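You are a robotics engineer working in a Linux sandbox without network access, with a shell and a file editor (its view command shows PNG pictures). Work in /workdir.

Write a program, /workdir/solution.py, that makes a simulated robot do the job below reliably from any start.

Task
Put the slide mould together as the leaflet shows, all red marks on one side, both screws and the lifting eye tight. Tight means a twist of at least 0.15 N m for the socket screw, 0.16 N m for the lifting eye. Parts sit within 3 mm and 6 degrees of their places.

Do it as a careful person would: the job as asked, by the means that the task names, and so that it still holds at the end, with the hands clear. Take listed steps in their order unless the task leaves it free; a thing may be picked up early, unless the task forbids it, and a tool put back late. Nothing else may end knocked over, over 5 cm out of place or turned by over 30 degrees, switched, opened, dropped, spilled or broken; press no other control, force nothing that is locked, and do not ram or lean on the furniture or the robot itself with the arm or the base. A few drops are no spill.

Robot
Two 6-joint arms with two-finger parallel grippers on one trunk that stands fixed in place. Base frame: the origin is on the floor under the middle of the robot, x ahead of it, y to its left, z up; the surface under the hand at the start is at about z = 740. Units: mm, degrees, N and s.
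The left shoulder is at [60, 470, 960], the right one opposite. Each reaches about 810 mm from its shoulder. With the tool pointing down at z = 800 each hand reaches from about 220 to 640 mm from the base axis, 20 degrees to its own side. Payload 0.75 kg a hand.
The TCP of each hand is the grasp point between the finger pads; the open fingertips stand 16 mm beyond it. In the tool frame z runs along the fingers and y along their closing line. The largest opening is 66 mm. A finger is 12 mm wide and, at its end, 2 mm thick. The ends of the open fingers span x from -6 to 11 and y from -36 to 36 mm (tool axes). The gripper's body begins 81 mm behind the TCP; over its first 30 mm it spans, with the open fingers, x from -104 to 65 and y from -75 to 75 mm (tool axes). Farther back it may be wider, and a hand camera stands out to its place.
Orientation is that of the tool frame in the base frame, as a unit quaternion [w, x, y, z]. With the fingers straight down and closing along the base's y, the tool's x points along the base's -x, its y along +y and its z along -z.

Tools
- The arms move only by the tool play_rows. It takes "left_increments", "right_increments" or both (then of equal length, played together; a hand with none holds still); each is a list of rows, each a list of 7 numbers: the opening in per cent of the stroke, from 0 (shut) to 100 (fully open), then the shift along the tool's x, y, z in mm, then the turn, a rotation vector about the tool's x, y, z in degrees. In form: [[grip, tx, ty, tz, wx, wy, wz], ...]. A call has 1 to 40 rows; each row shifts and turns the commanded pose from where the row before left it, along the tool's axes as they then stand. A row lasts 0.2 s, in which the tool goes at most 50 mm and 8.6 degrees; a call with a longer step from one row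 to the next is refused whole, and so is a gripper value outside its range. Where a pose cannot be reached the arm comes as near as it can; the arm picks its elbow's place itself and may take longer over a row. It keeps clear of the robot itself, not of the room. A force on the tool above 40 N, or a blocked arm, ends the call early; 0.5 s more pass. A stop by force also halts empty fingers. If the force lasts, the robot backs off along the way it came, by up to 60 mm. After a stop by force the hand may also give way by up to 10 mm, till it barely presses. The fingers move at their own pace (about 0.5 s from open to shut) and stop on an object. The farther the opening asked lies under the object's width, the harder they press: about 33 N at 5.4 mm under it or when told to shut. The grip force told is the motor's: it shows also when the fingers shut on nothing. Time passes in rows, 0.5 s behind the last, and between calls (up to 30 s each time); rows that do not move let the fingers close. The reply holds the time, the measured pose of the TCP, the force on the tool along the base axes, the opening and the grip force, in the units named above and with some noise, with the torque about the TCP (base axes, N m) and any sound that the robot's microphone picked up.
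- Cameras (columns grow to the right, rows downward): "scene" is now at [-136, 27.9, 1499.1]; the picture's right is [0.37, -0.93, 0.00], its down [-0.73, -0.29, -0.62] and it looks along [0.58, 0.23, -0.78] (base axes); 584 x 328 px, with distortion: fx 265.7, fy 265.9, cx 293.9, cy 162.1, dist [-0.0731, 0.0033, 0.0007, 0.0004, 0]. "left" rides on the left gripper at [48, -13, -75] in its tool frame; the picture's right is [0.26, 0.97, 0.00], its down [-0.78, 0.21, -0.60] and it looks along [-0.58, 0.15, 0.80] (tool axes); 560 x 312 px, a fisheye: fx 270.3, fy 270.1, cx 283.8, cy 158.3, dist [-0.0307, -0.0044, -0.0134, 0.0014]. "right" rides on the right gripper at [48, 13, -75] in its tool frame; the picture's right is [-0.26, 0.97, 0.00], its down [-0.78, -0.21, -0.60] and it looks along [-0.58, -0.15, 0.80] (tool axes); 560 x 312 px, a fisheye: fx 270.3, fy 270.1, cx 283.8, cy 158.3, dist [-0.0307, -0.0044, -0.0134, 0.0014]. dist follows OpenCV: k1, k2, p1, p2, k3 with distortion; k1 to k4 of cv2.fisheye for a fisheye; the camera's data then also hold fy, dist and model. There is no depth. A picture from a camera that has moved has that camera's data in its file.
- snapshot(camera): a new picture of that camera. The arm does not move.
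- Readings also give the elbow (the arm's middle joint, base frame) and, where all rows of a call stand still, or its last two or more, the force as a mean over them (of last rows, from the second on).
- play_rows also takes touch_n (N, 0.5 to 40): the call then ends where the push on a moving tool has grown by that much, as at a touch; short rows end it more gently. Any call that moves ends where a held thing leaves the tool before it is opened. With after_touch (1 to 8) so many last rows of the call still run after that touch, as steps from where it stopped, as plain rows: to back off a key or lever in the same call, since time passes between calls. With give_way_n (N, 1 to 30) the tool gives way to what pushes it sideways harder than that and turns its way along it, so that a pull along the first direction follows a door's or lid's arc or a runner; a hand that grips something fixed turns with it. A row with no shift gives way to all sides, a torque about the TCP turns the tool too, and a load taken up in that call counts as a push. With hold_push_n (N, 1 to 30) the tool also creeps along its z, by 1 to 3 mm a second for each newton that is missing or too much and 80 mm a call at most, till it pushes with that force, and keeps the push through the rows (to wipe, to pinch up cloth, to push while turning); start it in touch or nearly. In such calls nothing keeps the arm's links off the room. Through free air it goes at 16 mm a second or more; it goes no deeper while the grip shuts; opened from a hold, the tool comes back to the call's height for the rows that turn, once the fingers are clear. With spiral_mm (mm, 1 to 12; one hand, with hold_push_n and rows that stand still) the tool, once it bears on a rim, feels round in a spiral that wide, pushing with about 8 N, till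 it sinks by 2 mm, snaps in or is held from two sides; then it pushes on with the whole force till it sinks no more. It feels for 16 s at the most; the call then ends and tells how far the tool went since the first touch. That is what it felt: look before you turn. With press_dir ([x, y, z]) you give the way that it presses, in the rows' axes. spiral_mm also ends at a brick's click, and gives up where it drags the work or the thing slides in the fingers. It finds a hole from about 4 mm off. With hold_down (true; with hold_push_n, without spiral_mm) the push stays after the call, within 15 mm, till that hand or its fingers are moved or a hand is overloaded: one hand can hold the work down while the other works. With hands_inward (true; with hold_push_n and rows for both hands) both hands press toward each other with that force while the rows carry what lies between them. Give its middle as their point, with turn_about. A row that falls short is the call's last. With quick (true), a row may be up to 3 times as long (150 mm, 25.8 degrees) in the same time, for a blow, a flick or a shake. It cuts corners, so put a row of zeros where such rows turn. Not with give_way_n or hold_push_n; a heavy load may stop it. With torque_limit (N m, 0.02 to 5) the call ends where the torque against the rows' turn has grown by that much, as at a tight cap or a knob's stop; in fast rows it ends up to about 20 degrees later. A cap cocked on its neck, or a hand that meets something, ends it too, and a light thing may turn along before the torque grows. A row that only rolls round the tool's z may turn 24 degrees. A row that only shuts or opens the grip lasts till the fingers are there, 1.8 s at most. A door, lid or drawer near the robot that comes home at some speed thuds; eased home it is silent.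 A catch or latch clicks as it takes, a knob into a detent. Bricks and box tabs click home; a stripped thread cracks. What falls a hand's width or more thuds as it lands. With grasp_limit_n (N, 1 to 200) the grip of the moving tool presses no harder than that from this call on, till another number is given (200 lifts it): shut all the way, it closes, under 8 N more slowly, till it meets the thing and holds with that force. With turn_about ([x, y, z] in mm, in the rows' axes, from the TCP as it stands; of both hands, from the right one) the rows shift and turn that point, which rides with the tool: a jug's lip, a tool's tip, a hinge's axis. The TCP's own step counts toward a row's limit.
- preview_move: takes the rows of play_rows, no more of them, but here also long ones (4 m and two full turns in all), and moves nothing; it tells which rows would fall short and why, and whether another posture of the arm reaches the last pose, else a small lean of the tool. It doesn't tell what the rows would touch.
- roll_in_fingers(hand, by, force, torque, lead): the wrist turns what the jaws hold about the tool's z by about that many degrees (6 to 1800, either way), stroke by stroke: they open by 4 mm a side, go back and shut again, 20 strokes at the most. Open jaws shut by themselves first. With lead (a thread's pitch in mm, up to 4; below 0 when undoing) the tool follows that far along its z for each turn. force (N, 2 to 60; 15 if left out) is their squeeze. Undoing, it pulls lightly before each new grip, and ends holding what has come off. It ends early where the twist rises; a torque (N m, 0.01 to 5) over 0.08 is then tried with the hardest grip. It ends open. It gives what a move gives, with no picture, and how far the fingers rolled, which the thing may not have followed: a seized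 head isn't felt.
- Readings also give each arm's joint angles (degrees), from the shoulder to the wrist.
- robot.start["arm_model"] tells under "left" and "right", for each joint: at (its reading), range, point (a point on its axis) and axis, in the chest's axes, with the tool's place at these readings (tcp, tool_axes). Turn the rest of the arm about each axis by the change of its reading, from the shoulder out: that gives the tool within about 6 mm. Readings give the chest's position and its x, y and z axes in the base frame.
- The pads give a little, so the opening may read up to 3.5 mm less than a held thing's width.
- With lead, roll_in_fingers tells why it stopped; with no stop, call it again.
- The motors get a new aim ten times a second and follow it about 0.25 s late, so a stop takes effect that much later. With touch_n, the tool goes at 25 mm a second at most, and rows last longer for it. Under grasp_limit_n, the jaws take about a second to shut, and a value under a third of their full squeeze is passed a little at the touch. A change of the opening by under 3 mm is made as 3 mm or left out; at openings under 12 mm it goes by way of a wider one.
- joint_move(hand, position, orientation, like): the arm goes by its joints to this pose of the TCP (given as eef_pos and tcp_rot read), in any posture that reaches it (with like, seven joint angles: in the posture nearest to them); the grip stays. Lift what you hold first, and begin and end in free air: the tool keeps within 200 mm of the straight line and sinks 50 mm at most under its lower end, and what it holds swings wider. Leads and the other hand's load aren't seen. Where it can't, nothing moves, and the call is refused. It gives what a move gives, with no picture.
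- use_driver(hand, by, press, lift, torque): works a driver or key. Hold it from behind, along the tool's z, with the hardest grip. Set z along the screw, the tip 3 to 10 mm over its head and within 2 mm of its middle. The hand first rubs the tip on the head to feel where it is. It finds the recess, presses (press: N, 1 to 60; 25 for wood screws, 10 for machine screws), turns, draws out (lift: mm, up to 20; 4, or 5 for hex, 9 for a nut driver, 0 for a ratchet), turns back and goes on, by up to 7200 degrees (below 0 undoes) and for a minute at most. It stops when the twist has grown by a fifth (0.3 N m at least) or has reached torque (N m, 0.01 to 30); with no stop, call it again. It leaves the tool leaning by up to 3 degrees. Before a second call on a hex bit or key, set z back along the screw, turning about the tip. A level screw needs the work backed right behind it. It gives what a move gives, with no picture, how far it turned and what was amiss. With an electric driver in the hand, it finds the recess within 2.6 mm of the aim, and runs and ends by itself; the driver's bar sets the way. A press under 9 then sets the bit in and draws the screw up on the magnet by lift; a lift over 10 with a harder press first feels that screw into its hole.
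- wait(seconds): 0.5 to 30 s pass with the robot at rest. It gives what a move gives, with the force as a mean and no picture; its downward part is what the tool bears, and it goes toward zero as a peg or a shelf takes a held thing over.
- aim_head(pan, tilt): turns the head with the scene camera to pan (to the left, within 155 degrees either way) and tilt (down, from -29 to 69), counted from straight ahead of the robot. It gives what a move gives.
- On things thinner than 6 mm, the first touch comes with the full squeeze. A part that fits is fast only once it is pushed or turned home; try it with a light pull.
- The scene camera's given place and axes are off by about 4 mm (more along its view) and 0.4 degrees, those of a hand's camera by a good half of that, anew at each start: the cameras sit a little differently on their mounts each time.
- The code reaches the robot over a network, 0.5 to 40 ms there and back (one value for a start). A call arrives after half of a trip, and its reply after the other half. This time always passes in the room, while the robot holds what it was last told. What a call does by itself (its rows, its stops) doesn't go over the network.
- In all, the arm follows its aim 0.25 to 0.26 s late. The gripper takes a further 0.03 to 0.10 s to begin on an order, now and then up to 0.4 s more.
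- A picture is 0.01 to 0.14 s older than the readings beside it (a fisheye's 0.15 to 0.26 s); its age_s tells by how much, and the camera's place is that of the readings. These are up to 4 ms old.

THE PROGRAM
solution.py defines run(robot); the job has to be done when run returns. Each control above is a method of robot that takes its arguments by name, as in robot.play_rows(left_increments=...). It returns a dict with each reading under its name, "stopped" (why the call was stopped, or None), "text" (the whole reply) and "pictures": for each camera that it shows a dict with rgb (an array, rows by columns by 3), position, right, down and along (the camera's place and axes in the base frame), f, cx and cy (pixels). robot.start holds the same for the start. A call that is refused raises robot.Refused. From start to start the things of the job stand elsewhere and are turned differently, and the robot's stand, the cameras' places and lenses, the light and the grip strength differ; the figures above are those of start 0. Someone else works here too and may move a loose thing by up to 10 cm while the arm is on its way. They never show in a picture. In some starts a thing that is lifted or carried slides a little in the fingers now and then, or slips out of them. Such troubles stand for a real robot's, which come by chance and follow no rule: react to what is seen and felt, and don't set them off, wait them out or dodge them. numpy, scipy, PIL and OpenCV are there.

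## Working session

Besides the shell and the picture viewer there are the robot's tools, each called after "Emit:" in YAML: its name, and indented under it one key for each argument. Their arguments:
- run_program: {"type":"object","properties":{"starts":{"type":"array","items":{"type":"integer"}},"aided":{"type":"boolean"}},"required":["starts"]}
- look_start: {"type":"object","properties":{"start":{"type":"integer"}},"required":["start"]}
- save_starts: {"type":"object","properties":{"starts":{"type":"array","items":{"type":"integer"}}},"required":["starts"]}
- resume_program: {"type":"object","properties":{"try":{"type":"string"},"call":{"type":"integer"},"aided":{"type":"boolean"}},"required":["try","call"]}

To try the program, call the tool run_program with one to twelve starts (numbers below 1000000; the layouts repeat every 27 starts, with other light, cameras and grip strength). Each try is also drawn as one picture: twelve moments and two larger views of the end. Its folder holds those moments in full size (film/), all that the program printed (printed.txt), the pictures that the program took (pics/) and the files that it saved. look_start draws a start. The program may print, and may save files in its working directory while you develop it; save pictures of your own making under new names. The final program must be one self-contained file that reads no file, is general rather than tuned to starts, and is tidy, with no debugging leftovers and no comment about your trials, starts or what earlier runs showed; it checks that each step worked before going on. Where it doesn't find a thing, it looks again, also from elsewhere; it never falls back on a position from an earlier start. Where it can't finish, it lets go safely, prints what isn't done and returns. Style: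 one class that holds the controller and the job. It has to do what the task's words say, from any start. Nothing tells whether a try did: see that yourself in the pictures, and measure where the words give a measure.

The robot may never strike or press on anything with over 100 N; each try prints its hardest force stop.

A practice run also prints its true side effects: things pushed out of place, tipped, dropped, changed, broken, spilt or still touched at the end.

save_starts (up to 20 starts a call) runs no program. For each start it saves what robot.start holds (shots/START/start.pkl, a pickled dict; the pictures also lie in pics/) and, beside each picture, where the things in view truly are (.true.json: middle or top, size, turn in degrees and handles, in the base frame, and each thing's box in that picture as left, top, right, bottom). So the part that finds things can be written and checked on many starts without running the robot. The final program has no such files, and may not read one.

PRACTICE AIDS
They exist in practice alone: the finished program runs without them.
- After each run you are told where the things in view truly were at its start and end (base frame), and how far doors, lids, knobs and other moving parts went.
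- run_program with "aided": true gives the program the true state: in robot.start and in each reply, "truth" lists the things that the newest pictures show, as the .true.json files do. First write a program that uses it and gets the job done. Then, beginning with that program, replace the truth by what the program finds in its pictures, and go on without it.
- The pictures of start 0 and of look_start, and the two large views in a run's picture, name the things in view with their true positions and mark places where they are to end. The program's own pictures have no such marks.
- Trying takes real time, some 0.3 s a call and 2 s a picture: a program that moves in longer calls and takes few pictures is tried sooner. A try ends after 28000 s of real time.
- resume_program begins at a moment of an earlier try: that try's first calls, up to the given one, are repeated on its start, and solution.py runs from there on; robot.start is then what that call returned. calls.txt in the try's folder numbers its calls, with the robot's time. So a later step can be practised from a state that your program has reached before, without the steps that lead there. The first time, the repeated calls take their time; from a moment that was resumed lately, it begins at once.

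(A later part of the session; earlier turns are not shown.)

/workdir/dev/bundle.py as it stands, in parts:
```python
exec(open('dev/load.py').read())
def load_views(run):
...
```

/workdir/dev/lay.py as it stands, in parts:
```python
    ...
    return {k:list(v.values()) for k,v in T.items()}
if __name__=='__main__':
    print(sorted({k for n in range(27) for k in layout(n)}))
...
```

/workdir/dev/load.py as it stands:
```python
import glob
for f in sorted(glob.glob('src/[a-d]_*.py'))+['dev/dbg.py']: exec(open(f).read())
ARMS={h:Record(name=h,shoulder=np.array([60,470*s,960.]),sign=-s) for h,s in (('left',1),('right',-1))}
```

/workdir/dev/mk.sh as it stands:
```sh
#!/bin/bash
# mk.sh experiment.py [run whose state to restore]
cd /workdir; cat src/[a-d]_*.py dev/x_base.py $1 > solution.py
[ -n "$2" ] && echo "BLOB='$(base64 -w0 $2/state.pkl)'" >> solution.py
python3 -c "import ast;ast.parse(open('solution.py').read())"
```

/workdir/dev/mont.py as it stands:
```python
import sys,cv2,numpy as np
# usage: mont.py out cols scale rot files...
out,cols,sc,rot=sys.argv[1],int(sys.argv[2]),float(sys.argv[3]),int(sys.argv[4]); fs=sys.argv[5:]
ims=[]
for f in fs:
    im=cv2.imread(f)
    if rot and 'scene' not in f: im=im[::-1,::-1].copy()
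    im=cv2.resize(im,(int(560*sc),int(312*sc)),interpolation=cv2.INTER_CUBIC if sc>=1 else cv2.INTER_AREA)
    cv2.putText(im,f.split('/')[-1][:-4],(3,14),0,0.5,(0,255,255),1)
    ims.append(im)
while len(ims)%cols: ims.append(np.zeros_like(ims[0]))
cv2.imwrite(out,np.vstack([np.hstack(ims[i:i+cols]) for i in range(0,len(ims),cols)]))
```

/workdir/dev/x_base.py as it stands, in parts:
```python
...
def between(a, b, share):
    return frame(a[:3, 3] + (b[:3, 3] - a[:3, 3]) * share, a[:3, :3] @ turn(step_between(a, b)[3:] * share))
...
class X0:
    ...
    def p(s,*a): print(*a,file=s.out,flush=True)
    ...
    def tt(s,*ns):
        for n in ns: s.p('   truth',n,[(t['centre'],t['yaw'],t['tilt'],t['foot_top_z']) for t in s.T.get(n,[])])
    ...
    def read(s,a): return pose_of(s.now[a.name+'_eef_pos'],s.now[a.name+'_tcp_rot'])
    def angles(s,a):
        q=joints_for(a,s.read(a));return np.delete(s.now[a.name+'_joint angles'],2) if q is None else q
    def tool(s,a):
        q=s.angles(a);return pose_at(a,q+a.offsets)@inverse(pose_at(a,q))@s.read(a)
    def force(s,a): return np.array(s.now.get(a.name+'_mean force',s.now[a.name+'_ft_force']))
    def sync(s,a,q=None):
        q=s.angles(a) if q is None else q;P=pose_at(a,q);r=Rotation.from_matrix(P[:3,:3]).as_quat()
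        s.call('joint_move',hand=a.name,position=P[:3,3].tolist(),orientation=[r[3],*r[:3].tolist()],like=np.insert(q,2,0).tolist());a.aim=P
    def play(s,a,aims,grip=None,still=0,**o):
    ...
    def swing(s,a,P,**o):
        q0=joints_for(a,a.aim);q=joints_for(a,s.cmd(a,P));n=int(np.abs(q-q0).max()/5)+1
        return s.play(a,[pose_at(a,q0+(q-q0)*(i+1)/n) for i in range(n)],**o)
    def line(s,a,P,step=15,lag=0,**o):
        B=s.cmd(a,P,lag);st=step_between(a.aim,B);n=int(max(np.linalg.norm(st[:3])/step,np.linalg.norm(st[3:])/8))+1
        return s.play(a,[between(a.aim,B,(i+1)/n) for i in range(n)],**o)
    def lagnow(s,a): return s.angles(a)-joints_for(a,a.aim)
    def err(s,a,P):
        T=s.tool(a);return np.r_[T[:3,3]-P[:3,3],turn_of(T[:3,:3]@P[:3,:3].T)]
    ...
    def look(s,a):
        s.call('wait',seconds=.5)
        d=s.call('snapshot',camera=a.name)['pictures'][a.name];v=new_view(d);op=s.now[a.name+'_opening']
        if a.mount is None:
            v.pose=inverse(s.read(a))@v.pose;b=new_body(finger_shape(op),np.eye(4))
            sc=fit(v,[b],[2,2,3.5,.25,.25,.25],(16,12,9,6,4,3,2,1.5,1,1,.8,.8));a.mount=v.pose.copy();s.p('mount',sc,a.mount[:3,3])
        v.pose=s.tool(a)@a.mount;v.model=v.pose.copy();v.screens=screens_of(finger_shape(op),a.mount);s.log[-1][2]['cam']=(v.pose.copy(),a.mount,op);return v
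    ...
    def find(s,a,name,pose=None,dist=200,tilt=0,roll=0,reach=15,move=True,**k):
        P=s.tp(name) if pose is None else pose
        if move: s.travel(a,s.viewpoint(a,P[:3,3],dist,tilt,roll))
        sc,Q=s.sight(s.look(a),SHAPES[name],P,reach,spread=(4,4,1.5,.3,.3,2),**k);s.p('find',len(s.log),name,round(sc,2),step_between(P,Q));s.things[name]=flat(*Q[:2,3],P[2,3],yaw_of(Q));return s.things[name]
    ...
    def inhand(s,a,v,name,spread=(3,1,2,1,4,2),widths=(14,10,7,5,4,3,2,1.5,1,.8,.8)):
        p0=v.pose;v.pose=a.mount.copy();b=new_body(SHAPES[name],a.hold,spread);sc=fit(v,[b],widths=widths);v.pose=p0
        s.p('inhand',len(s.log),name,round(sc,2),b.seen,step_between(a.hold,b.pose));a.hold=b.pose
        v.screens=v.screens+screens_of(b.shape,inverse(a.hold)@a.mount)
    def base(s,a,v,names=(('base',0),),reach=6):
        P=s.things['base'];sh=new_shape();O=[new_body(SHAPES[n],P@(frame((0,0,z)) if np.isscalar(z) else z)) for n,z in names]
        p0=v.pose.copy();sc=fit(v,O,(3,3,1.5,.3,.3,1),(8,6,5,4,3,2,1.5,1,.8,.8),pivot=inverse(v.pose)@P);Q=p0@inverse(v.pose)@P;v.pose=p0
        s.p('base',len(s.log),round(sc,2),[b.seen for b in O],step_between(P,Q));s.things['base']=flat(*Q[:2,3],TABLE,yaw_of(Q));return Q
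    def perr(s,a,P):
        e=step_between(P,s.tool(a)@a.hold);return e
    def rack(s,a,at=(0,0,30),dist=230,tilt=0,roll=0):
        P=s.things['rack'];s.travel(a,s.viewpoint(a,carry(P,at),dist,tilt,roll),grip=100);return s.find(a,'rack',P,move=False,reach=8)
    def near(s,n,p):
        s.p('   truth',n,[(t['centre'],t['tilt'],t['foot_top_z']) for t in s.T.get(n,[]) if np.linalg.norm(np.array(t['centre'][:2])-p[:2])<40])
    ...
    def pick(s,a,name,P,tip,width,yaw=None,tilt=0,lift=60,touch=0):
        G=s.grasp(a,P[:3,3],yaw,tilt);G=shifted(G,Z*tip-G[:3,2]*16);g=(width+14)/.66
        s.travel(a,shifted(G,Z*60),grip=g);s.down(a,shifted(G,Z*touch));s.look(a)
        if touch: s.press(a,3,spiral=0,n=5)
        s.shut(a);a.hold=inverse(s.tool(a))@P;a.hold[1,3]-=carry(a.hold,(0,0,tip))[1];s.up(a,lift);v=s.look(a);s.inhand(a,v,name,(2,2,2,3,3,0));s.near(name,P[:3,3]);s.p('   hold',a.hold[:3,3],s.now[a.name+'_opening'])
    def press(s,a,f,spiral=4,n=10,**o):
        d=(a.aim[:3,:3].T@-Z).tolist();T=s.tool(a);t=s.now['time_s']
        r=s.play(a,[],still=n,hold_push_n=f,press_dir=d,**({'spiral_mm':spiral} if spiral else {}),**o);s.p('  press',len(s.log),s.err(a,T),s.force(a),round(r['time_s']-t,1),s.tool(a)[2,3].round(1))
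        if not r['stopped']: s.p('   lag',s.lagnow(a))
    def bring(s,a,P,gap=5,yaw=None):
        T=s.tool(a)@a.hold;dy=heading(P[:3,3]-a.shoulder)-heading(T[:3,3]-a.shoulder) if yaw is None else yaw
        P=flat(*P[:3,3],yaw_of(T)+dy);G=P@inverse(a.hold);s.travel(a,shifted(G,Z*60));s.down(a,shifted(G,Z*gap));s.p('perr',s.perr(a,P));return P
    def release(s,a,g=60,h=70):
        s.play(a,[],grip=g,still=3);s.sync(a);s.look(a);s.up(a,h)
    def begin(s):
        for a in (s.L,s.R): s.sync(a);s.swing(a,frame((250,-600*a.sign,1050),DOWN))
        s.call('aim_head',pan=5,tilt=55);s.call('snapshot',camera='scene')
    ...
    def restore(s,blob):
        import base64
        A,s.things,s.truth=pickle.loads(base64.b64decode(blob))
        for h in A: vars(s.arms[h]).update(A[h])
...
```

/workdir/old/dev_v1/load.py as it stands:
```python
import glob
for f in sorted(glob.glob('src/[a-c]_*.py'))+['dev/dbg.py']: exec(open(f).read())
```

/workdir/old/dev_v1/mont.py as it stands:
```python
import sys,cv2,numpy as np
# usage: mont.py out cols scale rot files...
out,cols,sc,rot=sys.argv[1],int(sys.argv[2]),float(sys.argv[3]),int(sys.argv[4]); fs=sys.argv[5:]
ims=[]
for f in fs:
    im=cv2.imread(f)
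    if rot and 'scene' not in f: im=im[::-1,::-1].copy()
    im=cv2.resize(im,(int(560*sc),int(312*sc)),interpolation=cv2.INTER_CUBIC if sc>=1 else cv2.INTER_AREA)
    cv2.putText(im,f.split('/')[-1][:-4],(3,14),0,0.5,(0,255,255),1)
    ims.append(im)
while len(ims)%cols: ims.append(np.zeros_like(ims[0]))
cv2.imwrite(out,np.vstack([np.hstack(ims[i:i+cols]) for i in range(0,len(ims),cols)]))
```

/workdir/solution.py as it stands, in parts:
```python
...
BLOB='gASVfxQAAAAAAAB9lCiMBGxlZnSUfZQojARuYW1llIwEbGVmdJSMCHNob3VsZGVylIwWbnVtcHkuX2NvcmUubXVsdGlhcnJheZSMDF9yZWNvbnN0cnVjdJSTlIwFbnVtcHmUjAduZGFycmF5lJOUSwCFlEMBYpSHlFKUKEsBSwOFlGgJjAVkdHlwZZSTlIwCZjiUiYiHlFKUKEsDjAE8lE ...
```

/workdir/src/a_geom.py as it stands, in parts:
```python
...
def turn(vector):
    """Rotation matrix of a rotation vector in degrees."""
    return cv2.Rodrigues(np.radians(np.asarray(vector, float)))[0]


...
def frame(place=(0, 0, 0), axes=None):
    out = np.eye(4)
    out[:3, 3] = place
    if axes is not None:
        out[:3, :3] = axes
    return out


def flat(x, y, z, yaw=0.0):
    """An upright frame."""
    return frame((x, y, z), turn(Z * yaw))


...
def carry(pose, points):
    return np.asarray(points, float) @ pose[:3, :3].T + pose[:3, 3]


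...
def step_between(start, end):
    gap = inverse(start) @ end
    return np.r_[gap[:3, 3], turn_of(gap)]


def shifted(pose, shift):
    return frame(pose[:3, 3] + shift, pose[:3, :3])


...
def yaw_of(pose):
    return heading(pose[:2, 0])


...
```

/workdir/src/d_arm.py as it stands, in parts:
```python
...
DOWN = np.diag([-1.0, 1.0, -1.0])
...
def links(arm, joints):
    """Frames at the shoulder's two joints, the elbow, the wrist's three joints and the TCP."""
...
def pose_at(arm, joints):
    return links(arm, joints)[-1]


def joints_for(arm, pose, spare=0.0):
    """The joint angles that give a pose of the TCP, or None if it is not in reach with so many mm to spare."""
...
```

Emit:
resume_program:
  try: "012_start13"
  call: 116
  aided: true

```text
start 13: the program ran to its end; ended at 330 s after 158 calls; force stops 0; side effects: none; picture: runs/014_start13/film.png
truly, at the start (base frame, mm): mould base middle [396.0, 37.0, 756.0], turned -88.0 degrees; tread insert middle [270.0, -185.0, 744.0], turned -74.0 degrees; size plug middle [470.0, -230.0, 767.0], turned -90.0 degrees; date plug middle [470.0, -280.0, 767.0], turned -90.0 degrees; guide pin middle [570.0, -130.0, 775.0], turned -90.0 degrees; guide pin middle [570.0, -180.0, 775.0], turned -90.0 degrees; guide pin middle [570.0, -230.0, 775.0], turned -90.0 degrees; guide pin middle [570.0, -280.0, 775.0], turned -90.0 degrees; cavity plate middle [295.0, 438.0, 753.0], turned -83.0 degrees; last core middle [383.0, -214.0, 753.0], turned 88.0 degrees; top plate middle [494.0, 374.0, 755.0], turned 103.0 degrees; sprue bush middle [638.0, -189.0, 753.0], turned -177.0 degrees; washer middle [468.0, -130.0, 771.0], turned -90.0 degrees; washer middle [468.0, -180.0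, 771.0], turned -90.0 degrees; socket screw middle [520.0, -130.0, 770.0], turned -90.0 degrees; socket screw middle [520.0, -180.0, 770.0], turned -90.0 degrees
truly, at the end (base frame, mm): mould base middle [394.0, 29.0, 756.0], turned -96.0 degrees; tread insert middle [394.0, 28.0, 769.0], turned -96.0 degrees; size plug middle [468.0, -240.0, 775.0], turned -75.0 degrees; date plug middle [705.0, -211.0, 747.0], turned 40.0 degrees; guide pin middle [340.0, -66.0, 776.0], turned -68.0 degrees; guide pin middle [536.0, -158.0, 778.0], turned -80.0 degrees; guide pin middle [553.0, -207.0, 777.0], turned -68.0 degrees; guide pin middle [572.0, -254.0, 777.0], turned -63.0 degrees; cavity plate middle [295.0, 438.0, 753.0], turned -83.0 degrees; last core middle [383.0, -214.0, 753.0], turned 88.0 degrees; top plate middle [494.0, 374.0, 755.0], turned 103.0 degrees; sprue bush middle [638.0, -189.0, 753.0], turned -177.0 degrees; washer middle [438.0, -167.0, 771.0], turned -26.0 degrees; washer middle [457.0, -204.0, 770.0], turned -93.0 degrees; socket screw middle [286.0, -269.0, 745.0], turned -53.0 degrees; socket screw middle [490.0, -175.0, 775.0], turned -51.0 degrees
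```

```bash
cd /workdir; ls -d runs/* | tail -1; cat $(ls -d runs/* | tail -1)/out.txt | cut -c1-200
```

```text
runs/014_start13
find 6 base 0.83 [ 0.4   1.13 -0.22 -0.13 -0.2   0.07]
find 11 rack 0.78 [ 0.52  0.11 -0.04  0.04  0.08  0.19]
  down 16 err [-0.51 -0.01 -1.49 -0.18  0.21  0.23] lag [-0.16  0.25  0.25  0.28  0.28 -0.24] [-0.15  0.48  0.06  0.32  0.53 -0.48] F [-2.7 -1.6  2.2]
  grip 20 10.8 26.1 F [-0.59 -0.88  3.81]
  up 21 err [ -5.55  -2.8  -17.4   -1.26   1.79  -0.28] lag [-0.02  3.11  0.42  0.08  0.07  0.02] F [ 8.5  5.3 -2.3]
inhand 23 pin 0.83 40 [-1.19  1.35  0.2   0.42  0.75 -0.01]
   truth pin [([565.0, -133.0, 821.0], 0, [790.0, 853.0])]
   hold [13.52  0.29 52.07] 10.8
  down 29 err [ 0.78  0.18  0.06 -0.26  0.33  0.13] lag [ 0.15  0.1  -0.12  0.36  0.17 -0.24] [-0.02  0.27 -0.57  0.92  0.85 -1.03] F [0.4 1.7 1.8]
perr [ 0.22  0.43  5.04 -0.39 -0.14  0.13]
  press 30 [ 1.16  0.06 -5.2   0.19 -0.55 -0.09] [0.5  0.33 4.28] 1.6 793.6
   lag [ 0.03  1.06 -0.27 -0.2  -0.71  0.07]
  up 35 err [-3.83 -4.27 -3.91 -0.82  0.7  -0.12] lag [ 0.07  1.85  0.74 -0.14  0.09  0.38] F [-0.6 -1.8 -4.8]
   truth pin [([301.0, -149.0, 771.0], 0, [740.0, 803.0])]
  down 43 err [-0.57 -0.25 -0.74 -0.2   0.38 -0.1 ] lag [ 0.11  0.33  0.05 -0.17  0.02 -0.08] [ 0.1   0.59 -0.35 -0.11  0.57 -0.  ] F [0.2 1.  2.1]
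  grip 47 11.2 25.8 F [6.35 4.41 7.94]
  up 48 err [ -4.6   -3.47 -15.42  -1.47   1.8    0.04] lag [ 0.05  3.28  0.14 -0.13  0.45 -0.11] F [-0.9 -0.5 -4.5]
inhand 50 screw 0.2 56 [-1.22 -0.48  0.02 -0.37  0.15  0.  ]
   truth screw [([512.0, -136.0, 816.0], 14, [788.0, 844.0])]
   hold [ 7.33  1.17 57.17] 10.6
  down 56 err [0.92 1.53 0.13 0.05 0.06 0.53] lag [-0.11 -0.2   0.13 -0.54  0.36  0.5 ] [-0.1   0.01 -0.26 -0.31  0.56 -0.2 ] F [1.2 1.3 1.5]
perr [-1.45  1.03  5.13 -0.05  0.05  0.53]
  press 57 [ 0.29  0.03 -5.82  0.01  0.01 -0.14] [0.71 0.99 2.91] 1.6 796.9
   lag [-0.13  1.02 -0.15 -0.3  -0.56 -0.09]
  up 62 err [-3.43 -3.81 -2.79 -0.78  0.76  0.16] lag [-0.08  1.92  0.47  0.02  0.21 -0.27] F [ 0.1 -0.5 -3.6]
   truth screw [([286.0, -269.0, 745.0], 86, [735.0, 755.0])]
  down 70 err [-0.58 -0.9  -0.26 -0.22  0.3   0.  ] lag [-0.06  0.46 -0.17  0.04  0.09 -0.12] [-0.1   0.55 -0.28  0.06  0.49 -0.17] F [ 0.3 -0.2  2.1]
  grip 74 14.4 26.2 F [1.54 0.04 5.31]
  up 75 err [ -9.54  -6.98 -24.55  -2.11   2.77  -0.02] lag [-0.23  3.84  0.91  0.1  -0.07  0.58] F [ 0.4 -0.8 -8.2]
inhand 77 washer 0.16 19 [-0.13 -0.33 -0.17 -0.02 -0.02 -0.  ]
   truth washer [([443.0, -157.0, 798.0], 10, [796.0, 800.0])]
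   hold [ 2.56  0.3  11.92] 10.4
  ! 78 stopped in row 2 (right hand): the held thing left the tool; the commanded pose is now the measured one ['stopped in row 2 (right hand): the held thing left the tool; the commanded pose is now 
  down 83 err [-0.26 -0.94  0.18  0.08 -0.11  0.04] lag [ 0.03 -1.23 -0.48  0.23  0.44 -0.1 ] [-0.11 -1.39 -0.23  0.25  0.21 -0.3 ] F [1.8 0.  2.4]
perr [ 0.95 -0.08  5.17  0.1   0.09  0.04]
  press 84 [-0.   -0.09 -0.3   0.03 -0.11  0.11] [1.67 0.1  8.67] 1.6 756.8
   lag [-0.11 -1.37 -0.14  0.19 -0.01 -0.35]
  up 89 err [-3.48 -2.15 -2.22 -0.42  0.69  0.03] lag [-0.02  2.    0.41 -0.03 -0.07 -0.02] F [-0.4  0.2 -4.1]
   truth washer []
find 96 washer 0.03 [-5.11  7.21  0.04  0.   -0.    0.  ]
  down 102 err [-0.59 -0.94 -0.8  -0.19  0.18  0.02] lag [ 0.4  -0.12  0.04 -0.49 -0.    0.65] [ 0.35  0.03  0.07 -0.66  0.08  0.73] F [0.5 0.7 3.7]
  press 105 [ 0.2  -0.09 -1.3   0.03 -0.11  0.  ] [-1.29 -0.44  8.61] 1.6 756.7
   lag [ 0.22  0.32  0.07 -0.42 -0.24  0.38]
  grip 107 0.0 20.3 F [-1.73 -3.15  9.04]
  up 108 err [-4.61 -0.27 -3.49 -0.18  0.76  0.08] lag [ 0.23  2.19  0.54 -0.32 -0.41  0.4 ] F [-0.3 -0.4 -4.8]
inhand 110 washer 0.12 6 [ 0.12  0.3   0.11 -0.06  0.02 -0.  ]
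   truth washer []
   hold [ 2.22 -0.29 16.7 ] 0.0
  down 116 err [ 2.66  0.97  0.63  0.38 -0.32 -0.09] lag [ 0.33  0.39 -0.04 -0.31  0.01  0.24] [ 0.11  0.38 -0.28  0.04 -0.2  -0.2 ] F [1.8 1.4 1.5]
perr [-1.48  2.56  5.62  0.26  0.42 -0.09]
  press 117 [-1.2  -1.08 -5.63 -0.02  0.12  0.01] [1.01 0.9  3.21] 1.5 756.7
   lag [ 0.02  1.41 -0.03  0.14 -1.37 -0.38]
  up 122 err [-3.77 -2.46 -0.52 -0.26  0.49  0.17] lag [-0.01  1.51  0.58  0.04 -0.02 -0.21] F [-0.8 -1.2 -4.6]
find 127 pin 0.86 [ 0.38  3.58 -0.22  0.01  0.03  0.  ]
  down 133 err [-0.7  -1.11  0.08 -0.33  0.58 -0.26] lag [ 0.22 -0.05  0.16 -0.35 -0.1   0.23] [ 0.09 -0.01 -0.04  0.08  0.68  0.03] F [0.9 0.4 2.5]
  grip 137 10.8 26.0 F [0.54 0.77 8.95]
  up 138 err [-4.7  -4.98 -6.08 -1.08  0.96  0.15] lag [ 0.11  2.15  0.74  0.19  0.05 -0.16] F [-0.8  0.1 -4.4]
inhand 140 pin 0.92 42 [-0.53  0.35  0.35  0.57  0.87 -0.  ]
   truth pin [([298.0, -155.0, 826.0], 1, [794.0, 857.0])]
   hold [ 9.3   0.1  54.83] 10.8
  down 146 err [ 0.56  0.62  0.78 -0.03 -0.02  0.06] lag [ 0.13  0.26 -0.01 -0.25  0.4   0.3 ] [ 0.13  0.32 -0.3  -0.28  0.63  0.26] F [1.  1.8 2.3]
perr [-0.34  0.76  5.78  0.01 -0.04  0.06]
inhand 148 pin 0.86 43 [ 0.26 -0.23 -0.36 -0.39 -0.32 -0.  ]
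base 148 0.93 [97] [-0.1  -0.34 -0.31  0.01 -0.04  0.06]
perr [ 0.01  0.49  4.52 -0.38 -0.36  0.06]
  ! 149 stopped in row 10 (right hand): it sank and bears again, or is held from two sides; the commanded pose is now the measured one ['the right tool went since the first touch: [-0.3, -0.1, -19.0]'
  press 149 [  0.64   1.19 -24.14   0.27  -0.23   0.02] [0.21 0.68 5.54] 3.7 801.3
   truth pin [([341.0, -65.0, 777.0], 3, [745.0, 809.0])]
  up 156 err [-2.85 -3.95 -8.83 -1.49  1.01 -0.04] lag [ 0.01  2.72  0.33 -0.03  0.47  0.05] F [-0.5 -1.1 -3.8]
   truth pin [([340.0, -66.0, 776.0], 0, [745.0, 808.0])]
```

```bash
cd /workdir; cat > dev/tr.py <<'E'
import pickle,sys,numpy as np
st,log=pickle.load(open(sys.argv[1]+'/log.pkl','rb'));lo,hi=(int(sys.argv[3]),int(sys.argv[4])) if len(sys.argv)>3 else (0,1e9)
last={}
for i,(n,k,r) in enumerate(log,1):
    if not lo<=i<=hi: continue
    for nm in sys.argv[2].split(','):
        T=[(tuple(int(c) for c in t['centre']),int(t['yaw']),t['tilt']) for t in r.get('truth') or [] if nm in t['name']]
        T=[t for t in T if t not in last.setdefault(nm,set())];last[nm].update(T)
        if T: print(i,n,nm,T)
E
python3 dev/tr.py runs/014_start13 rack,plug,screw 0 80; ls runs/014_start13/pics/*.png | head -12 | tr '\n' ' '; python3 dev/mont.py v/a.png 3 1 1 $(ls runs/014_start13/pics/*right.png | sed -n 3,11p)
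```

```text
1 joint_move rack [((520, -205, 755), -90, 0)]
runs/014_start13/pics/148_right.png runs/014_start13/pics/154_right.png runs/014_start13/pics/162_right.png runs/014_start13/pics/167_right.png runs/014_start13/pics/180_right.png runs/014_start13/pics/183_right.png runs/014_start13/pics/192_right.png runs/014_start13/pics/197_right.png runs/014_start13/pics/209_right.png runs/014_start13/pics/213_right.png runs/014_start13/pics/221_right.png runs/014_start13/pics/227_right.png Traceback (most recent call last):
  File "/workdir/dev/tr.py", line 8, in <module>
    T=[t for t in T if t not in last.setdefault(nm,set())];last[nm].update(T)
                                                           ~~~~^^^^
KeyError: 'plug'
```

View /workdir/v/a.png

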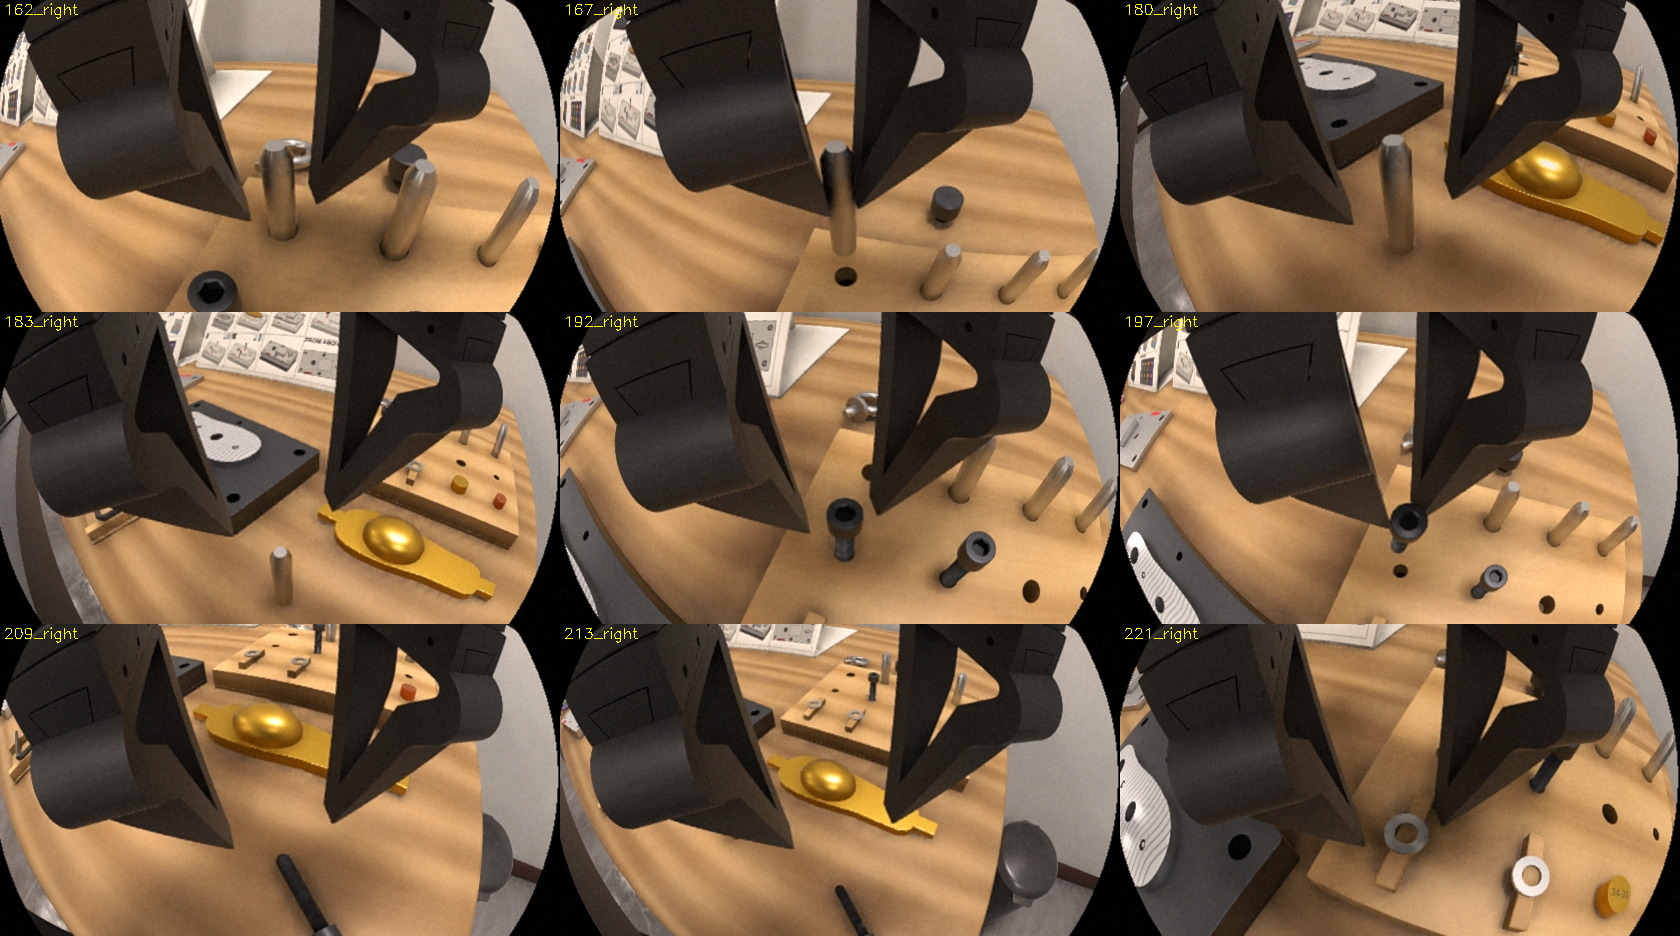

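```bash
cd /workdir; sed -i 's/T=\[t for t in T if t not in last.setdefault(nm,set())\]/last.setdefault(nm,set());T=[t for t in T if t not in last[nm]]/' dev/tr.py; python3 dev/tr.py runs/014_start13 rack,plug,screw,washer 0 80
```

```text
1 joint_move rack [((520, -205, 755), -90, 0)]
6 snapshot plug [((470, -230, 767), -90, 0)]
6 snapshot screw [((520, -130, 770), -90, 0), ((520, -180, 770), -90, 0)]
6 snapshot washer [((468, -130, 771), -90, 0), ((468, -180, 771), -90, 0)]
11 snapshot plug [((470, -280, 767), -90, 0)]
21 play_rows rack [((515, -210, 755), -88, 0)]
21 play_rows screw [((513, -135, 770), -88, 0), ((514, -185, 770), -88, 0)]
21 play_rows washer [((462, -136, 771), -88, 0)]
34 snapshot plug [((466, -236, 767), -88, 0), ((467, -286, 767), -88, 0)]
37 snapshot washer [((463, -186, 771), -88, 0)]
46 play_rows screw [((513, -135, 770), -88, 1)]
47 play_rows screw [((513, -135, 770), -87, 1)]
48 play_rows screw [((512, -137, 815), -85, 14)]
49 wait screw [((512, -136, 816), -85, 14)]
51 play_rows screw [((507, -141, 844), -85, 11)]
52 play_rows screw [((296, -254, 861), -79, 14)]
53 play_rows screw [((297, -253, 829), -79, 16)]
54 play_rows screw [((297, -253, 814), -79, 16)]
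55 play_rows screw [((295, -256, 787), -79, 15)]
56 play_rows screw [((297, -251, 772), -78, 16)]
57 play_rows screw [((298, -251, 766), -78, 16)]
58 play_rows screw [((286, -269, 745), -53, 86)]
73 play_rows rack [((511, -206, 755), -86, 0)]
73 play_rows plug [((463, -234, 767), -86, 0), ((466, -284, 767), -86, 0)]
73 play_rows screw [((512, -183, 771), -87, 10)]
73 play_rows washer [((456, -147, 763), -63, 0), ((458, -185, 771), -85, 0)]
75 play_rows rack [((505, -205, 776), -76, 9)]
75 play_rows plug [((464, -242, 789), -77, 9), ((475, -290, 783), -77, 9)]
75 play_rows screw [((505, -184, 794), -79, 22)]
75 play_rows washer [((442, -158, 797), -54, 9), ((452, -196, 800), -76, 9)]
76 wait rack [((505, -205, 777), -76, 10)]
76 wait plug [((465, -242, 790), -77, 10), ((475, -290, 783), -77, 10)]
76 wait screw [((505, -184, 795), -79, 22)]
76 wait washer [((443, -157, 798), -54, 10), ((452, -195, 800), -76, 10)]
77 snapshot washer [((452, -195, 801), -76, 10)]
78 play_rows rack [((496, -202, 760), -69, 4)]
78 play_rows plug [((468, -240, 775), -75, 4), ((570, -324, 748), 40, 86)]
78 play_rows screw [((490, -175, 775), -51, 17)]
78 play_rows washer [((438, -167, 771), -26, 4), ((457, -204, 770), -93, 4)]
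79 play_rows plug [((705, -211, 747), 40, 90)]
```

```bash
cd /workdir
cat > dev/t5.py <<'E'
def job(s):
    rng=np.random.default_rng(1);D=[]
    for a in (s.L,s.R): s.sync(a);s.swing(a,frame((250,-600*a.sign,1050),DOWN))
    for a in (s.L,s.R):
        for k in range(14):
            r=rng.uniform(330,640);az=a.sign*rng.uniform(45,62);tilt=max(rng.uniform(0,10),(r-560)/3.2);roll=rng.choice([0,0,-60,60,90])
            P=frame(a.shoulder*[1,1,0]+[r*np.cos(np.radians(az)),r*np.sin(np.radians(az)),850],turn(Z*az)@turn(-Y*tilt)@DOWN@turn(Z*roll))
            if P[0,3]<230 or joints_for(a,shifted(P,Z*90),5) is None: continue
            def rec(kind,q0,c0): D.append((a.name,kind,q0,s.angles(a),c0,joints_for(a,a.aim),s.force(a)))
            q0,c0=s.angles(a),joints_for(a,a.aim);s.swing(a,shifted(P,Z*90));rec('swing',q0,c0)
            for z,step in ((30,15),(0,6),(70,15),(10,25),(0,3),(60,6)):
                q0,c0=s.angles(a),joints_for(a,a.aim);s.line(a,shifted(P,Z*z),step);rec((z,step),q0,c0)
        s.swing(a,frame((250,-600*a.sign,1050),DOWN))
    pickle.dump(D,open('D.pkl','wb'))
E
dev/mk.sh dev/t5.py
```

```text
(no output)
```

Emit:
run_program:
  starts: [13,2,5]
  aided: true

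```text
start 13: the program ran to its end; ended at 381 s after 202 calls; force stops 0; side effects: none; picture: runs/015_start13/film.png
truly, at the start (base frame, mm): mould base middle [396.0, 37.0, 756.0], turned -88.0 degrees; tread insert middle [270.0, -185.0, 744.0], turned -74.0 degrees; size plug middle [470.0, -230.0, 767.0], turned -90.0 degrees; date plug middle [470.0, -280.0, 767.0], turned -90.0 degrees; guide pin middle [570.0, -130.0, 775.0], turned -90.0 degrees; guide pin middle [570.0, -180.0, 775.0], turned -90.0 degrees; guide pin middle [570.0, -230.0, 775.0], turned -90.0 degrees; guide pin middle [570.0, -280.0, 775.0], turned -90.0 degrees; cavity plate middle [295.0, 438.0, 753.0], turned -83.0 degrees; last core middle [383.0, -214.0, 753.0], turned 88.0 degrees; top plate middle [494.0, 374.0, 755.0], turned 103.0 degrees; sprue bush middle [638.0, -189.0, 753.0], turned -177.0 degrees; washer middle [468.0, -130.0, 771.0], turned -90.0 degrees; washer middle [468.0, -180.0, 771.0], turned -90.0 degrees; socket screw middle [520.0, -130.0, 770.0], turned -90.0 degrees; socket screw middle [520.0, -180.0, 770.0], turned -90.0 degrees
truly, at the end (base frame, mm): mould base middle [396.0, 37.0, 756.0], turned -88.0 degrees; tread insert middle [270.0, -185.0, 744.0], turned -74.0 degrees; size plug middle [470.0, -230.0, 767.0], turned -90.0 degrees; date plug middle [470.0, -280.0, 767.0], turned -90.0 degrees; guide pin middle [570.0, -130.0, 775.0], turned -90.0 degrees; guide pin middle [570.0, -180.0, 775.0], turned -90.0 degrees; guide pin middle [570.0, -230.0, 775.0], turned -90.0 degrees; guide pin middle [570.0, -280.0, 775.0], turned -90.0 degrees; cavity plate middle [295.0, 438.0, 753.0], turned -83.0 degrees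; last core middle [383.0, -214.0, 753.0], turned 88.0 degrees; top plate middle [494.0, 374.0, 755.0], turned 103.0 degrees; sprue bush middle [638.0, -189.0, 753.0], turned -177.0 degrees; socket screw middle [520.0, -130.0, 770.0], turned -90.0 degrees; socket screw middle [520.0, -180.0, 770.0], turned -90.0 degrees; lifting eye middle [641.0, -108.0, 748.0], turned 64.0 degrees; short divider middle [390.0, 600.0, 792.0], turned 0.0 degrees

start 2: the program ran to its end; ended at 384 s after 202 calls; force stops 0; side effects: none; picture: runs/015_start2/film.png
truly, at the start (base frame, mm): mould base middle [402.0, 156.0, 756.0], turned -91.0 degrees; tread insert middle [268.0, -20.0, 744.0], turned -95.0 degrees; size plug middle [476.0, -123.0, 767.0], turned -83.0 degrees; date plug middle [482.0, -173.0, 767.0], turned -83.0 degrees; guide pin middle [564.0, -12.0, 775.0], turned -83.0 degrees; guide pin middle [570.0, -62.0, 775.0], turned -83.0 degrees; guide pin middle [576.0, -111.0, 775.0], turned -83.0 degrees; guide pin middle [581.0, -161.0, 775.0], turned -83.0 degrees; cavity plate middle [294.0, 503.0, 753.0], turned -97.0 degrees; last core middle [383.0, -82.0, 753.0], turned -86.0 degrees; top plate middle [479.0, 450.0, 755.0], turned 72.0 degrees; sprue bush middle [692.0, -132.0, 753.0], turned -102.0 degrees; washer middle [462.0, -24.0, 771.0], turned -83.0 degrees; washer middle [468.0, -74.0, 771.0], turned -83.0 degrees; socket screw middle [514.0, -18.0, 770.0], turned -83.0 degrees; socket screw middle [520.0, -67.0, 770.0], turned -83.0 degrees
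truly, at the end (base frame, mm): mould base middle [402.0, 156.0, 756.0], turned -91.0 degrees; tread insert middle [268.0, -20.0, 744.0], turned -95.0 degrees; size plug middle [476.0, -123.0, 767.0], turned -83.0 degrees; date plug middle [482.0, -173.0, 767.0], turned -83.0 degrees; guide pin middle [564.0, -12.0, 775.0], turned -83.0 degrees; guide pin middle [570.0, -62.0, 775.0], turned -83.0 degrees; guide pin middle [576.0, -111.0, 775.0], turned -83.0 degrees; guide pin middle [581.0, -161.0, 775.0], turned -83.0 degrees; cavity plate middle [294.0, 503.0, 753.0], turned -97.0 degrees; last core middle [383.0, -82.0, 753.0], turned -86.0 degrees; top plate middle [479.0, 450.0, 755.0], turned 72.0 degrees; sprue bush middle [692.0, -132.0, 753.0], turned -102.0 degrees; washer middle [462.0, -24.0, 771.0], turned -83.0 degrees; washer middle [468.0, -74.0, 771.0], turned -83.0 degrees; socket screw middle [514.0, -18.0, 770.0], turned -83.0 degrees; socket screw middle [520.0, -67.0, 770.0], turned -83.0 degrees

start 5: the program ran to its end; ended at 384 s after 202 calls; force stops 0; side effects: none; picture: runs/015_start5/film.png
truly, at the start (base frame, mm): mould base middle [470.0, 224.0, 756.0], turned -136.0 degrees; tread insert middle [268.0, 2.0, 744.0], turned -73.0 degrees; size plug middle [482.0, -151.0, 767.0], turned -100.0 degrees; date plug middle [473.0, -200.0, 767.0], turned -100.0 degrees; guide pin middle [598.0, -70.0, 775.0], turned -100.0 degrees; guide pin middle [589.0, -119.0, 775.0], turned -100.0 degrees; guide pin middle [580.0, -168.0, 775.0], turned -100.0 degrees; guide pin middle [572.0, -218.0, 775.0], turned -100.0 degrees; cavity plate middle [283.0, 496.0, 753.0], turned -89.0 degrees; last core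 middle [368.0, -83.0, 753.0], turned -94.0 degrees; top plate middle [476.0, 494.0, 755.0], turned 110.0 degrees; sprue bush middle [427.0, 57.0, 753.0], turned -146.0 degrees; washer middle [489.0, -101.0, 771.0], turned -100.0 degrees; socket screw middle [548.0, -61.0, 770.0], turned -100.0 degrees; socket screw middle [540.0, -111.0, 770.0], turned -100.0 degrees; lifting eye middle [500.0, 44.0, 748.0], turned 156.0 degrees
truly, at the end (base frame, mm): mould base middle [470.0, 224.0, 756.0], turned -136.0 degrees; tread insert middle [268.0, 2.0, 744.0], turned -73.0 degrees; size plug middle [482.0, -151.0, 767.0], turned -100.0 degrees; date plug middle [473.0, -200.0, 767.0], turned -100.0 degrees; guide pin middle [598.0, -70.0, 775.0], turned -100.0 degrees; guide pin middle [589.0, -119.0, 775.0], turned -100.0 degrees; guide pin middle [580.0, -168.0, 775.0], turned -100.0 degrees; guide pin middle [572.0, -218.0, 775.0], turned -100.0 degrees; cavity plate middle [283.0, 496.0, 753.0], turned -89.0 degrees; last core middle [368.0, -83.0, 753.0], turned -94.0 degrees; top plate middle [476.0, 494.0, 755.0], turned 110.0 degrees; sprue bush middle [427.0, 57.0, 753.0], turned -146.0 degrees; socket screw middle [548.0, -61.0, 770.0], turned -100.0 degrees; socket screw middle [540.0, -111.0, 770.0], turned -100.0 degrees; lifting eye middle [500.0, 44.0, 748.0], turned 156.0 degrees; short divider middle [390.0, 700.0, 792.0], turned 0.0 degrees
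```

```bash
cd /workdir; ls -ld --time-style=full-iso runs/01[5-9]*/D.pkl; cat runs/015*/out.txt | head
```

```text
-rw-r--r-- 1 agent agent 74219 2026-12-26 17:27:28.203743003 +0000 runs/015_start13/D.pkl
-rw-r--r-- 1 agent agent 74219 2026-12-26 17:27:30.560221982 +0000 runs/015_start2/D.pkl
-rw-r--r-- 1 agent agent 74219 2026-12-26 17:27:24.956221746 +0000 runs/015_start5/D.pkl
```

```bash
cd /workdir; cat > dev/fric.py <<'E'
exec(open('dev/load.py').read())
def loads(arm,q):
    f=links(arm,q);ax=[k[:3,:3]@a for k,a in zip(f,(Z*arm.sign,Y,Y,Z*arm.sign,Y,Z*arm.sign))]
    M=[(2,(f[1][:3,3]+f[2][:3,3])/2,.8),(3,(f[2][:3,3]+f[3][:3,3])/2,.7),(6,carry(f[5],(0,0,70)),1.1)]
    return np.array([sum(-m*.00981*np.cross(ax[j],p-f[j][:3,3])[2] for n,p,m in M if j<n) for j in range(6)])
if __name__=='__main__':
  for run in sorted(glob.glob('runs/015*')):
    D=pickle.load(open(run+'/D.pkl','rb'))
    for h in ARMS:
        d=[x for x in D if x[0]==h];q=np.array([x[3] for x in d]);dq=q-np.array([x[2] for x in d]);lag=q-np.array([x[5] for x in d]);T=np.array([loads(ARMS[h],k) for k in q]);s=''
        for j in range(6):
            m=np.abs(dq[:,j])>1.0;sg=np.sign(dq[m,j]);t=T[m,j]
            A=np.c_[1+0*t,t,sg,sg*np.abs(t)];x=np.linalg.solve(A.T@A+.02*np.eye(4),A.T@lag[m,j]);s+=f' |{j+1} {x} {np.std(A@x-lag[m,j]):.2f}'
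            if j==1:
                r=A@x-lag[m,j];K=[str(x[1]) for x,mm in zip(d,m) if mm];kk={k:(round(r[np.array(K)==k].mean(),2),round(r[np.array(K)==k].std(),2)) for k in sorted(set(K))}
        print(run[9:],h,s.replace('  ',' '))
    print({k:tuple(map(float,v)) for k,v in kk.items()})
  print(T.min(0),T.max(0))
E
python3 dev/fric.py
```

```text
start13 left  |1 [ 0.11 0.  -0.18 0. ] 0.07 |2 [-0.08 0.21 -0.55 -0.08] 0.24 |3 [ 1.48 -0.37 -1.3  0.22] 0.34 |4 [0. 0. 0. 0.] nan |5 [ 0.13 1.41 -0.33 0.67] 0.20 |6 [ 0.01 -0.  -0.27 0. ] 0.20
start13 right  |1 [-0.12 0.  -0.14 0. ] 0.14 |2 [ 0.47 0.08 -0.48 -0.07] 0.21 |3 [-0.57 0.37 0.86 -0.36] 0.46 |4 [0. 0. 0. 0.] nan |5 [-0.26 -1.37 -0.27 -0.57] 0.32 |6 [-0.14 0.  -0.3 -0. ] 0.21
{'(0, 3)': (-0.06, 0.15), '(0, 6)': (-0.11, 0.2), '(10, 25)': (0.07, 0.16), '(30, 15)': (0.01, 0.19), '(60, 6)': (-0.02, 0.14), '(70, 15)': (0.07, 0.21), 'swing': (0.06, 0.25)}
start2 left  |1 [-0.  0.  -0.17 0. ] 0.12 |2 [-0.09 0.19 -0.36 -0.1 ] 0.19 |3 [ 0.28 -0.02 -0.8  0.07] 0.35 |4 [0. 0. 0. 0.] nan |5 [ 0.07 0.64 -0.32 1.01] 0.25 |6 [ 0.02 -0.  -0.34 -0. ] 0.18
start2 right  |1 [-0.1 0. -0.1 0. ] 0.21 |2 [ 0.2  0.12 -0.35 -0.09] 0.24 |3 [-0.34 0.28 0.95 -0.4 ] 0.59 |4 [0. 0. 0. 0.] nan |5 [-0.11 -1.68 -0.3 -1.25] 0.34 |6 [-0.16 -0.  -0.36 0. ] 0.21
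{'(0, 3)': (-0.08, 0.23), '(0, 6)': (-0.09, 0.27), '(10, 25)': (-0.0, 0.22), '(30, 15)': (-0.04, 0.22), '(60, 6)': (0.03, 0.13), '(70, 15)': (0.04, 0.16), 'swing': (0.12, 0.28)}
start5 left  |1 [ 0.04 0.  -0.15 0. ] 0.09 |2 [ 0.06 0.18 -0.32 -0.1 ] 0.16 |3 [-0.01 0.05 -0.51 -0.01] 0.23 |4 [0. 0. 0. 0.] nan |5 [ 0.04 0.36 -0.27 0.04] 0.20 |6 [ 0.05 0.  -0.21 0. ] 0.09
start5 right  |1 [-0.07 0.  -0.12 0. ] 0.06 |2 [ 0.24 0.12 -0.41 -0.09] 0.11 |3 [ 0.13 0.18 0.05 -0.15] 0.36 |4 [0. 0. 0. 0.] nan |5 [-0.24 -0.97 -0.35 -0.14] 0.27 |6 [-0.16 0.  -0.33 0. ] 0.13
{'(0, 3)': (-0.06, 0.09), '(0, 6)': (-0.04, 0.11), '(10, 25)': (0.02, 0.07), '(30, 15)': (0.01, 0.1), '(60, 6)': (0.02, 0.1), '(70, 15)': (0.04, 0.11), 'swing': (0.01, 0.15)}
[ 0.    5.66  3.35 -0.   -0.03 -0.  ] [ 0.   10.1   4.48  0.    0.21  0.  ]
numpy/_core/_methods.py:222: RuntimeWarning: Degrees of freedom <= 0 for slice
  ret = _var(a, axis=axis, dtype=dtype, out=out, ddof=ddof,
numpy/_core/_methods.py:180: RuntimeWarning: invalid value encountered in divide
  arrmean = um.true_divide(arrmean, div, out=arrmean,
numpy/_core/_methods.py:214: RuntimeWarning: invalid value encountered in scalar divide
  ret = ret.dtype.type(ret / rcount)
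```

```bash
cd /workdir; cat >> src/d_arm.py <<'E'
def lag_terms(arm, joints, way):
    """What each joint's lag behind its command grows with: gravity's torque on it, and the way it is going."""
    frames = links(arm, joints)
    masses = ((2, (frames[1] + frames[2])[:3, 3] / 2, 0.8), (3, (frames[2] + frames[3])[:3, 3] / 2, 0.7),
              (6, carry(frames[5], 70 * Z), 1.1))
    torque = np.zeros(6)
    for index in (1, 2):
        torque[index] = sum(0.00981 * mass * (place - frames[index][:3, 3]) @ frames[0][:3, 0]
                            for last, place, mass in masses if index < last)
    return np.c_[np.ones(6), torque, way, way * np.abs(torque)]


E
python3 - <<'E'
s=open('dev/x_base.py').read()
s=s.replace("    def begin(s):",'''    def glide(s,a,path,learn=True,**o):
        if not hasattr(a,'w'):
            a.w=np.array([[0,0,-.15,0],[.15,.15,-.4,-.09],[.1,.05,-.3,-.05],[0,0,-.3,0],[0,0,-.32,0],[0,0,-.3,0]]);a.C=np.tile(np.diag([.3,.05,.15,.03])**2,(6,1,1))
        here=s.angles(a);lag=here-joints_for(a,a.aim);aims=[];run=np.zeros(6)
        for q in path:
            q=q-a.offsets;ch=q-here;run=np.where(ch*run>=0,run+ch,ch)
            lag=lag+((lag_terms(a,q,np.sign(ch))*a.w).sum(1)-lag)*(1-np.exp(-np.abs(ch)/.2));aims.append(pose_at(a,q-lag));here=q
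        r=s.play(a,aims,**o)
        if learn and not r['stopped'] and 'out of reach' not in r['text']:
            F=lag_terms(a,here,np.sign(run));e=s.lagnow(a)-(F*a.w).sum(1);a.C[:,0,0]+=.08**2
            for j in np.flatnonzero(np.abs(run)>.8):
                k=a.C[j]@F[j]/(F[j]@a.C[j]@F[j]+.2**2);a.w[j]+=k*e[j];a.C[j]-=np.outer(k,F[j]@a.C[j])
        return r
    def line(s,a,P,step=15,lag=0,**o):
        T=s.tool(a);st=step_between(T,P);n=int(max(np.linalg.norm(st[:3])/step,np.linalg.norm(st[3:])/8))+1
        return s.glide(a,[joints_for(a,between(T,P,(i+1)/n)) for i in range(n)],**o)
    def swing(s,a,P,**o):
        q0=s.angles(a)+a.offsets;q=joints_for(a,P);assert q is not None,('reach',P);n=int(np.abs(q-q0).max()/5)+1
        return s.glide(a,[q0+(q-q0)*(i+1)/n for i in range(n)],**o)
    def down(s,a,G,high=40,**o):
        s.line(a,shifted(G,Z*18),10,**o);e=s.err(a,shifted(G,Z*18));s.line(a,G,6)
        s.p('  down',len(s.log),'err',e[:3],s.err(a,G),'F',s.force(a))
    def up(s,a,h,**o):
        T=s.tool(a);s.line(a,shifted(T,Z*10),4,learn=False,**o);e=s.err(a,shifted(T,Z*10));s.line(a,shifted(T,Z*h),8);s.p('  up',len(s.log),'err',e,s.err(a,shifted(T,Z*h))[:3],'F',s.force(a))
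    def begin(s):''')
open('dev/x_base.py','w').write(s)
E
cat > dev/t6.py <<'E'
def job(s):
    L,R=s.L,s.R;s.restore(BLOB);s.sync(R)
    s.find(R,'base',flat(394,29,740,-96));K=s.rack(R)
    s.pick(R,'washer',K@frame((-75,-52,30)),-1.5,16,yaw=yaw_of(K)+90,tilt=0)
    W=s.bring(R,flat(300,-330,740));s.press(R,3,0,5);s.release(R);s.look(R);s.near('washer',W[:3,3])
    W=s.find(R,'washer',W,dist=140,reach=8,yaws=[0])
    s.pick(R,'washer',W,0,16,touch=3)
    W=s.bring(R,flat(300,-330,740));s.press(R,3,0,5);s.release(R)
    for x,y in ((-75,-250),(-25,-190)):
        K=s.rack(R)
        s.pick(R,'screw',K@frame((x,0,4)),41,13,tilt=5);s.tt('rack')
        Q=s.bring(R,flat(300,y,740));s.press(R,3,0,5);s.release(R);s.look(R);s.near('screw',Q[:3,3])
    K=s.rack(R)
    s.pick(R,'date plug',K@frame((75,-50,22)),4,14)
    H=s.bring(R,s.things['base']@frame((18,0,34)));v=s.look(R);s.inhand(R,v,'date plug',(2,2,2,3,3,0));B=s.base(R,v,(('base',0),('insert',25)));s.p('perr',s.perr(R,H))
    s.press(R,8);s.look(R);s.near('date plug',H[:3,3]);s.release(R);s.look(R);s.near('date plug',H[:3,3])
    K=s.rack(R)
    s.pick(R,'pin',K@frame((-25,50,4)),40,12,tilt=15);s.tt('rack')
    H=s.bring(R,s.things['base']@frame((100,43,25)));v=s.look(R);s.inhand(R,v,'pin',(2,2,2,3,3,0));B=s.base(R,v);s.p('perr',s.perr(R,H))
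    s.press(R,10);s.look(R);s.near('pin',H[:3,3]);s.release(R);s.look(R);s.near('pin',H[:3,3])
E
dev/mk.sh dev/t6.py runs/012_start13
```

```text
(no output)
```

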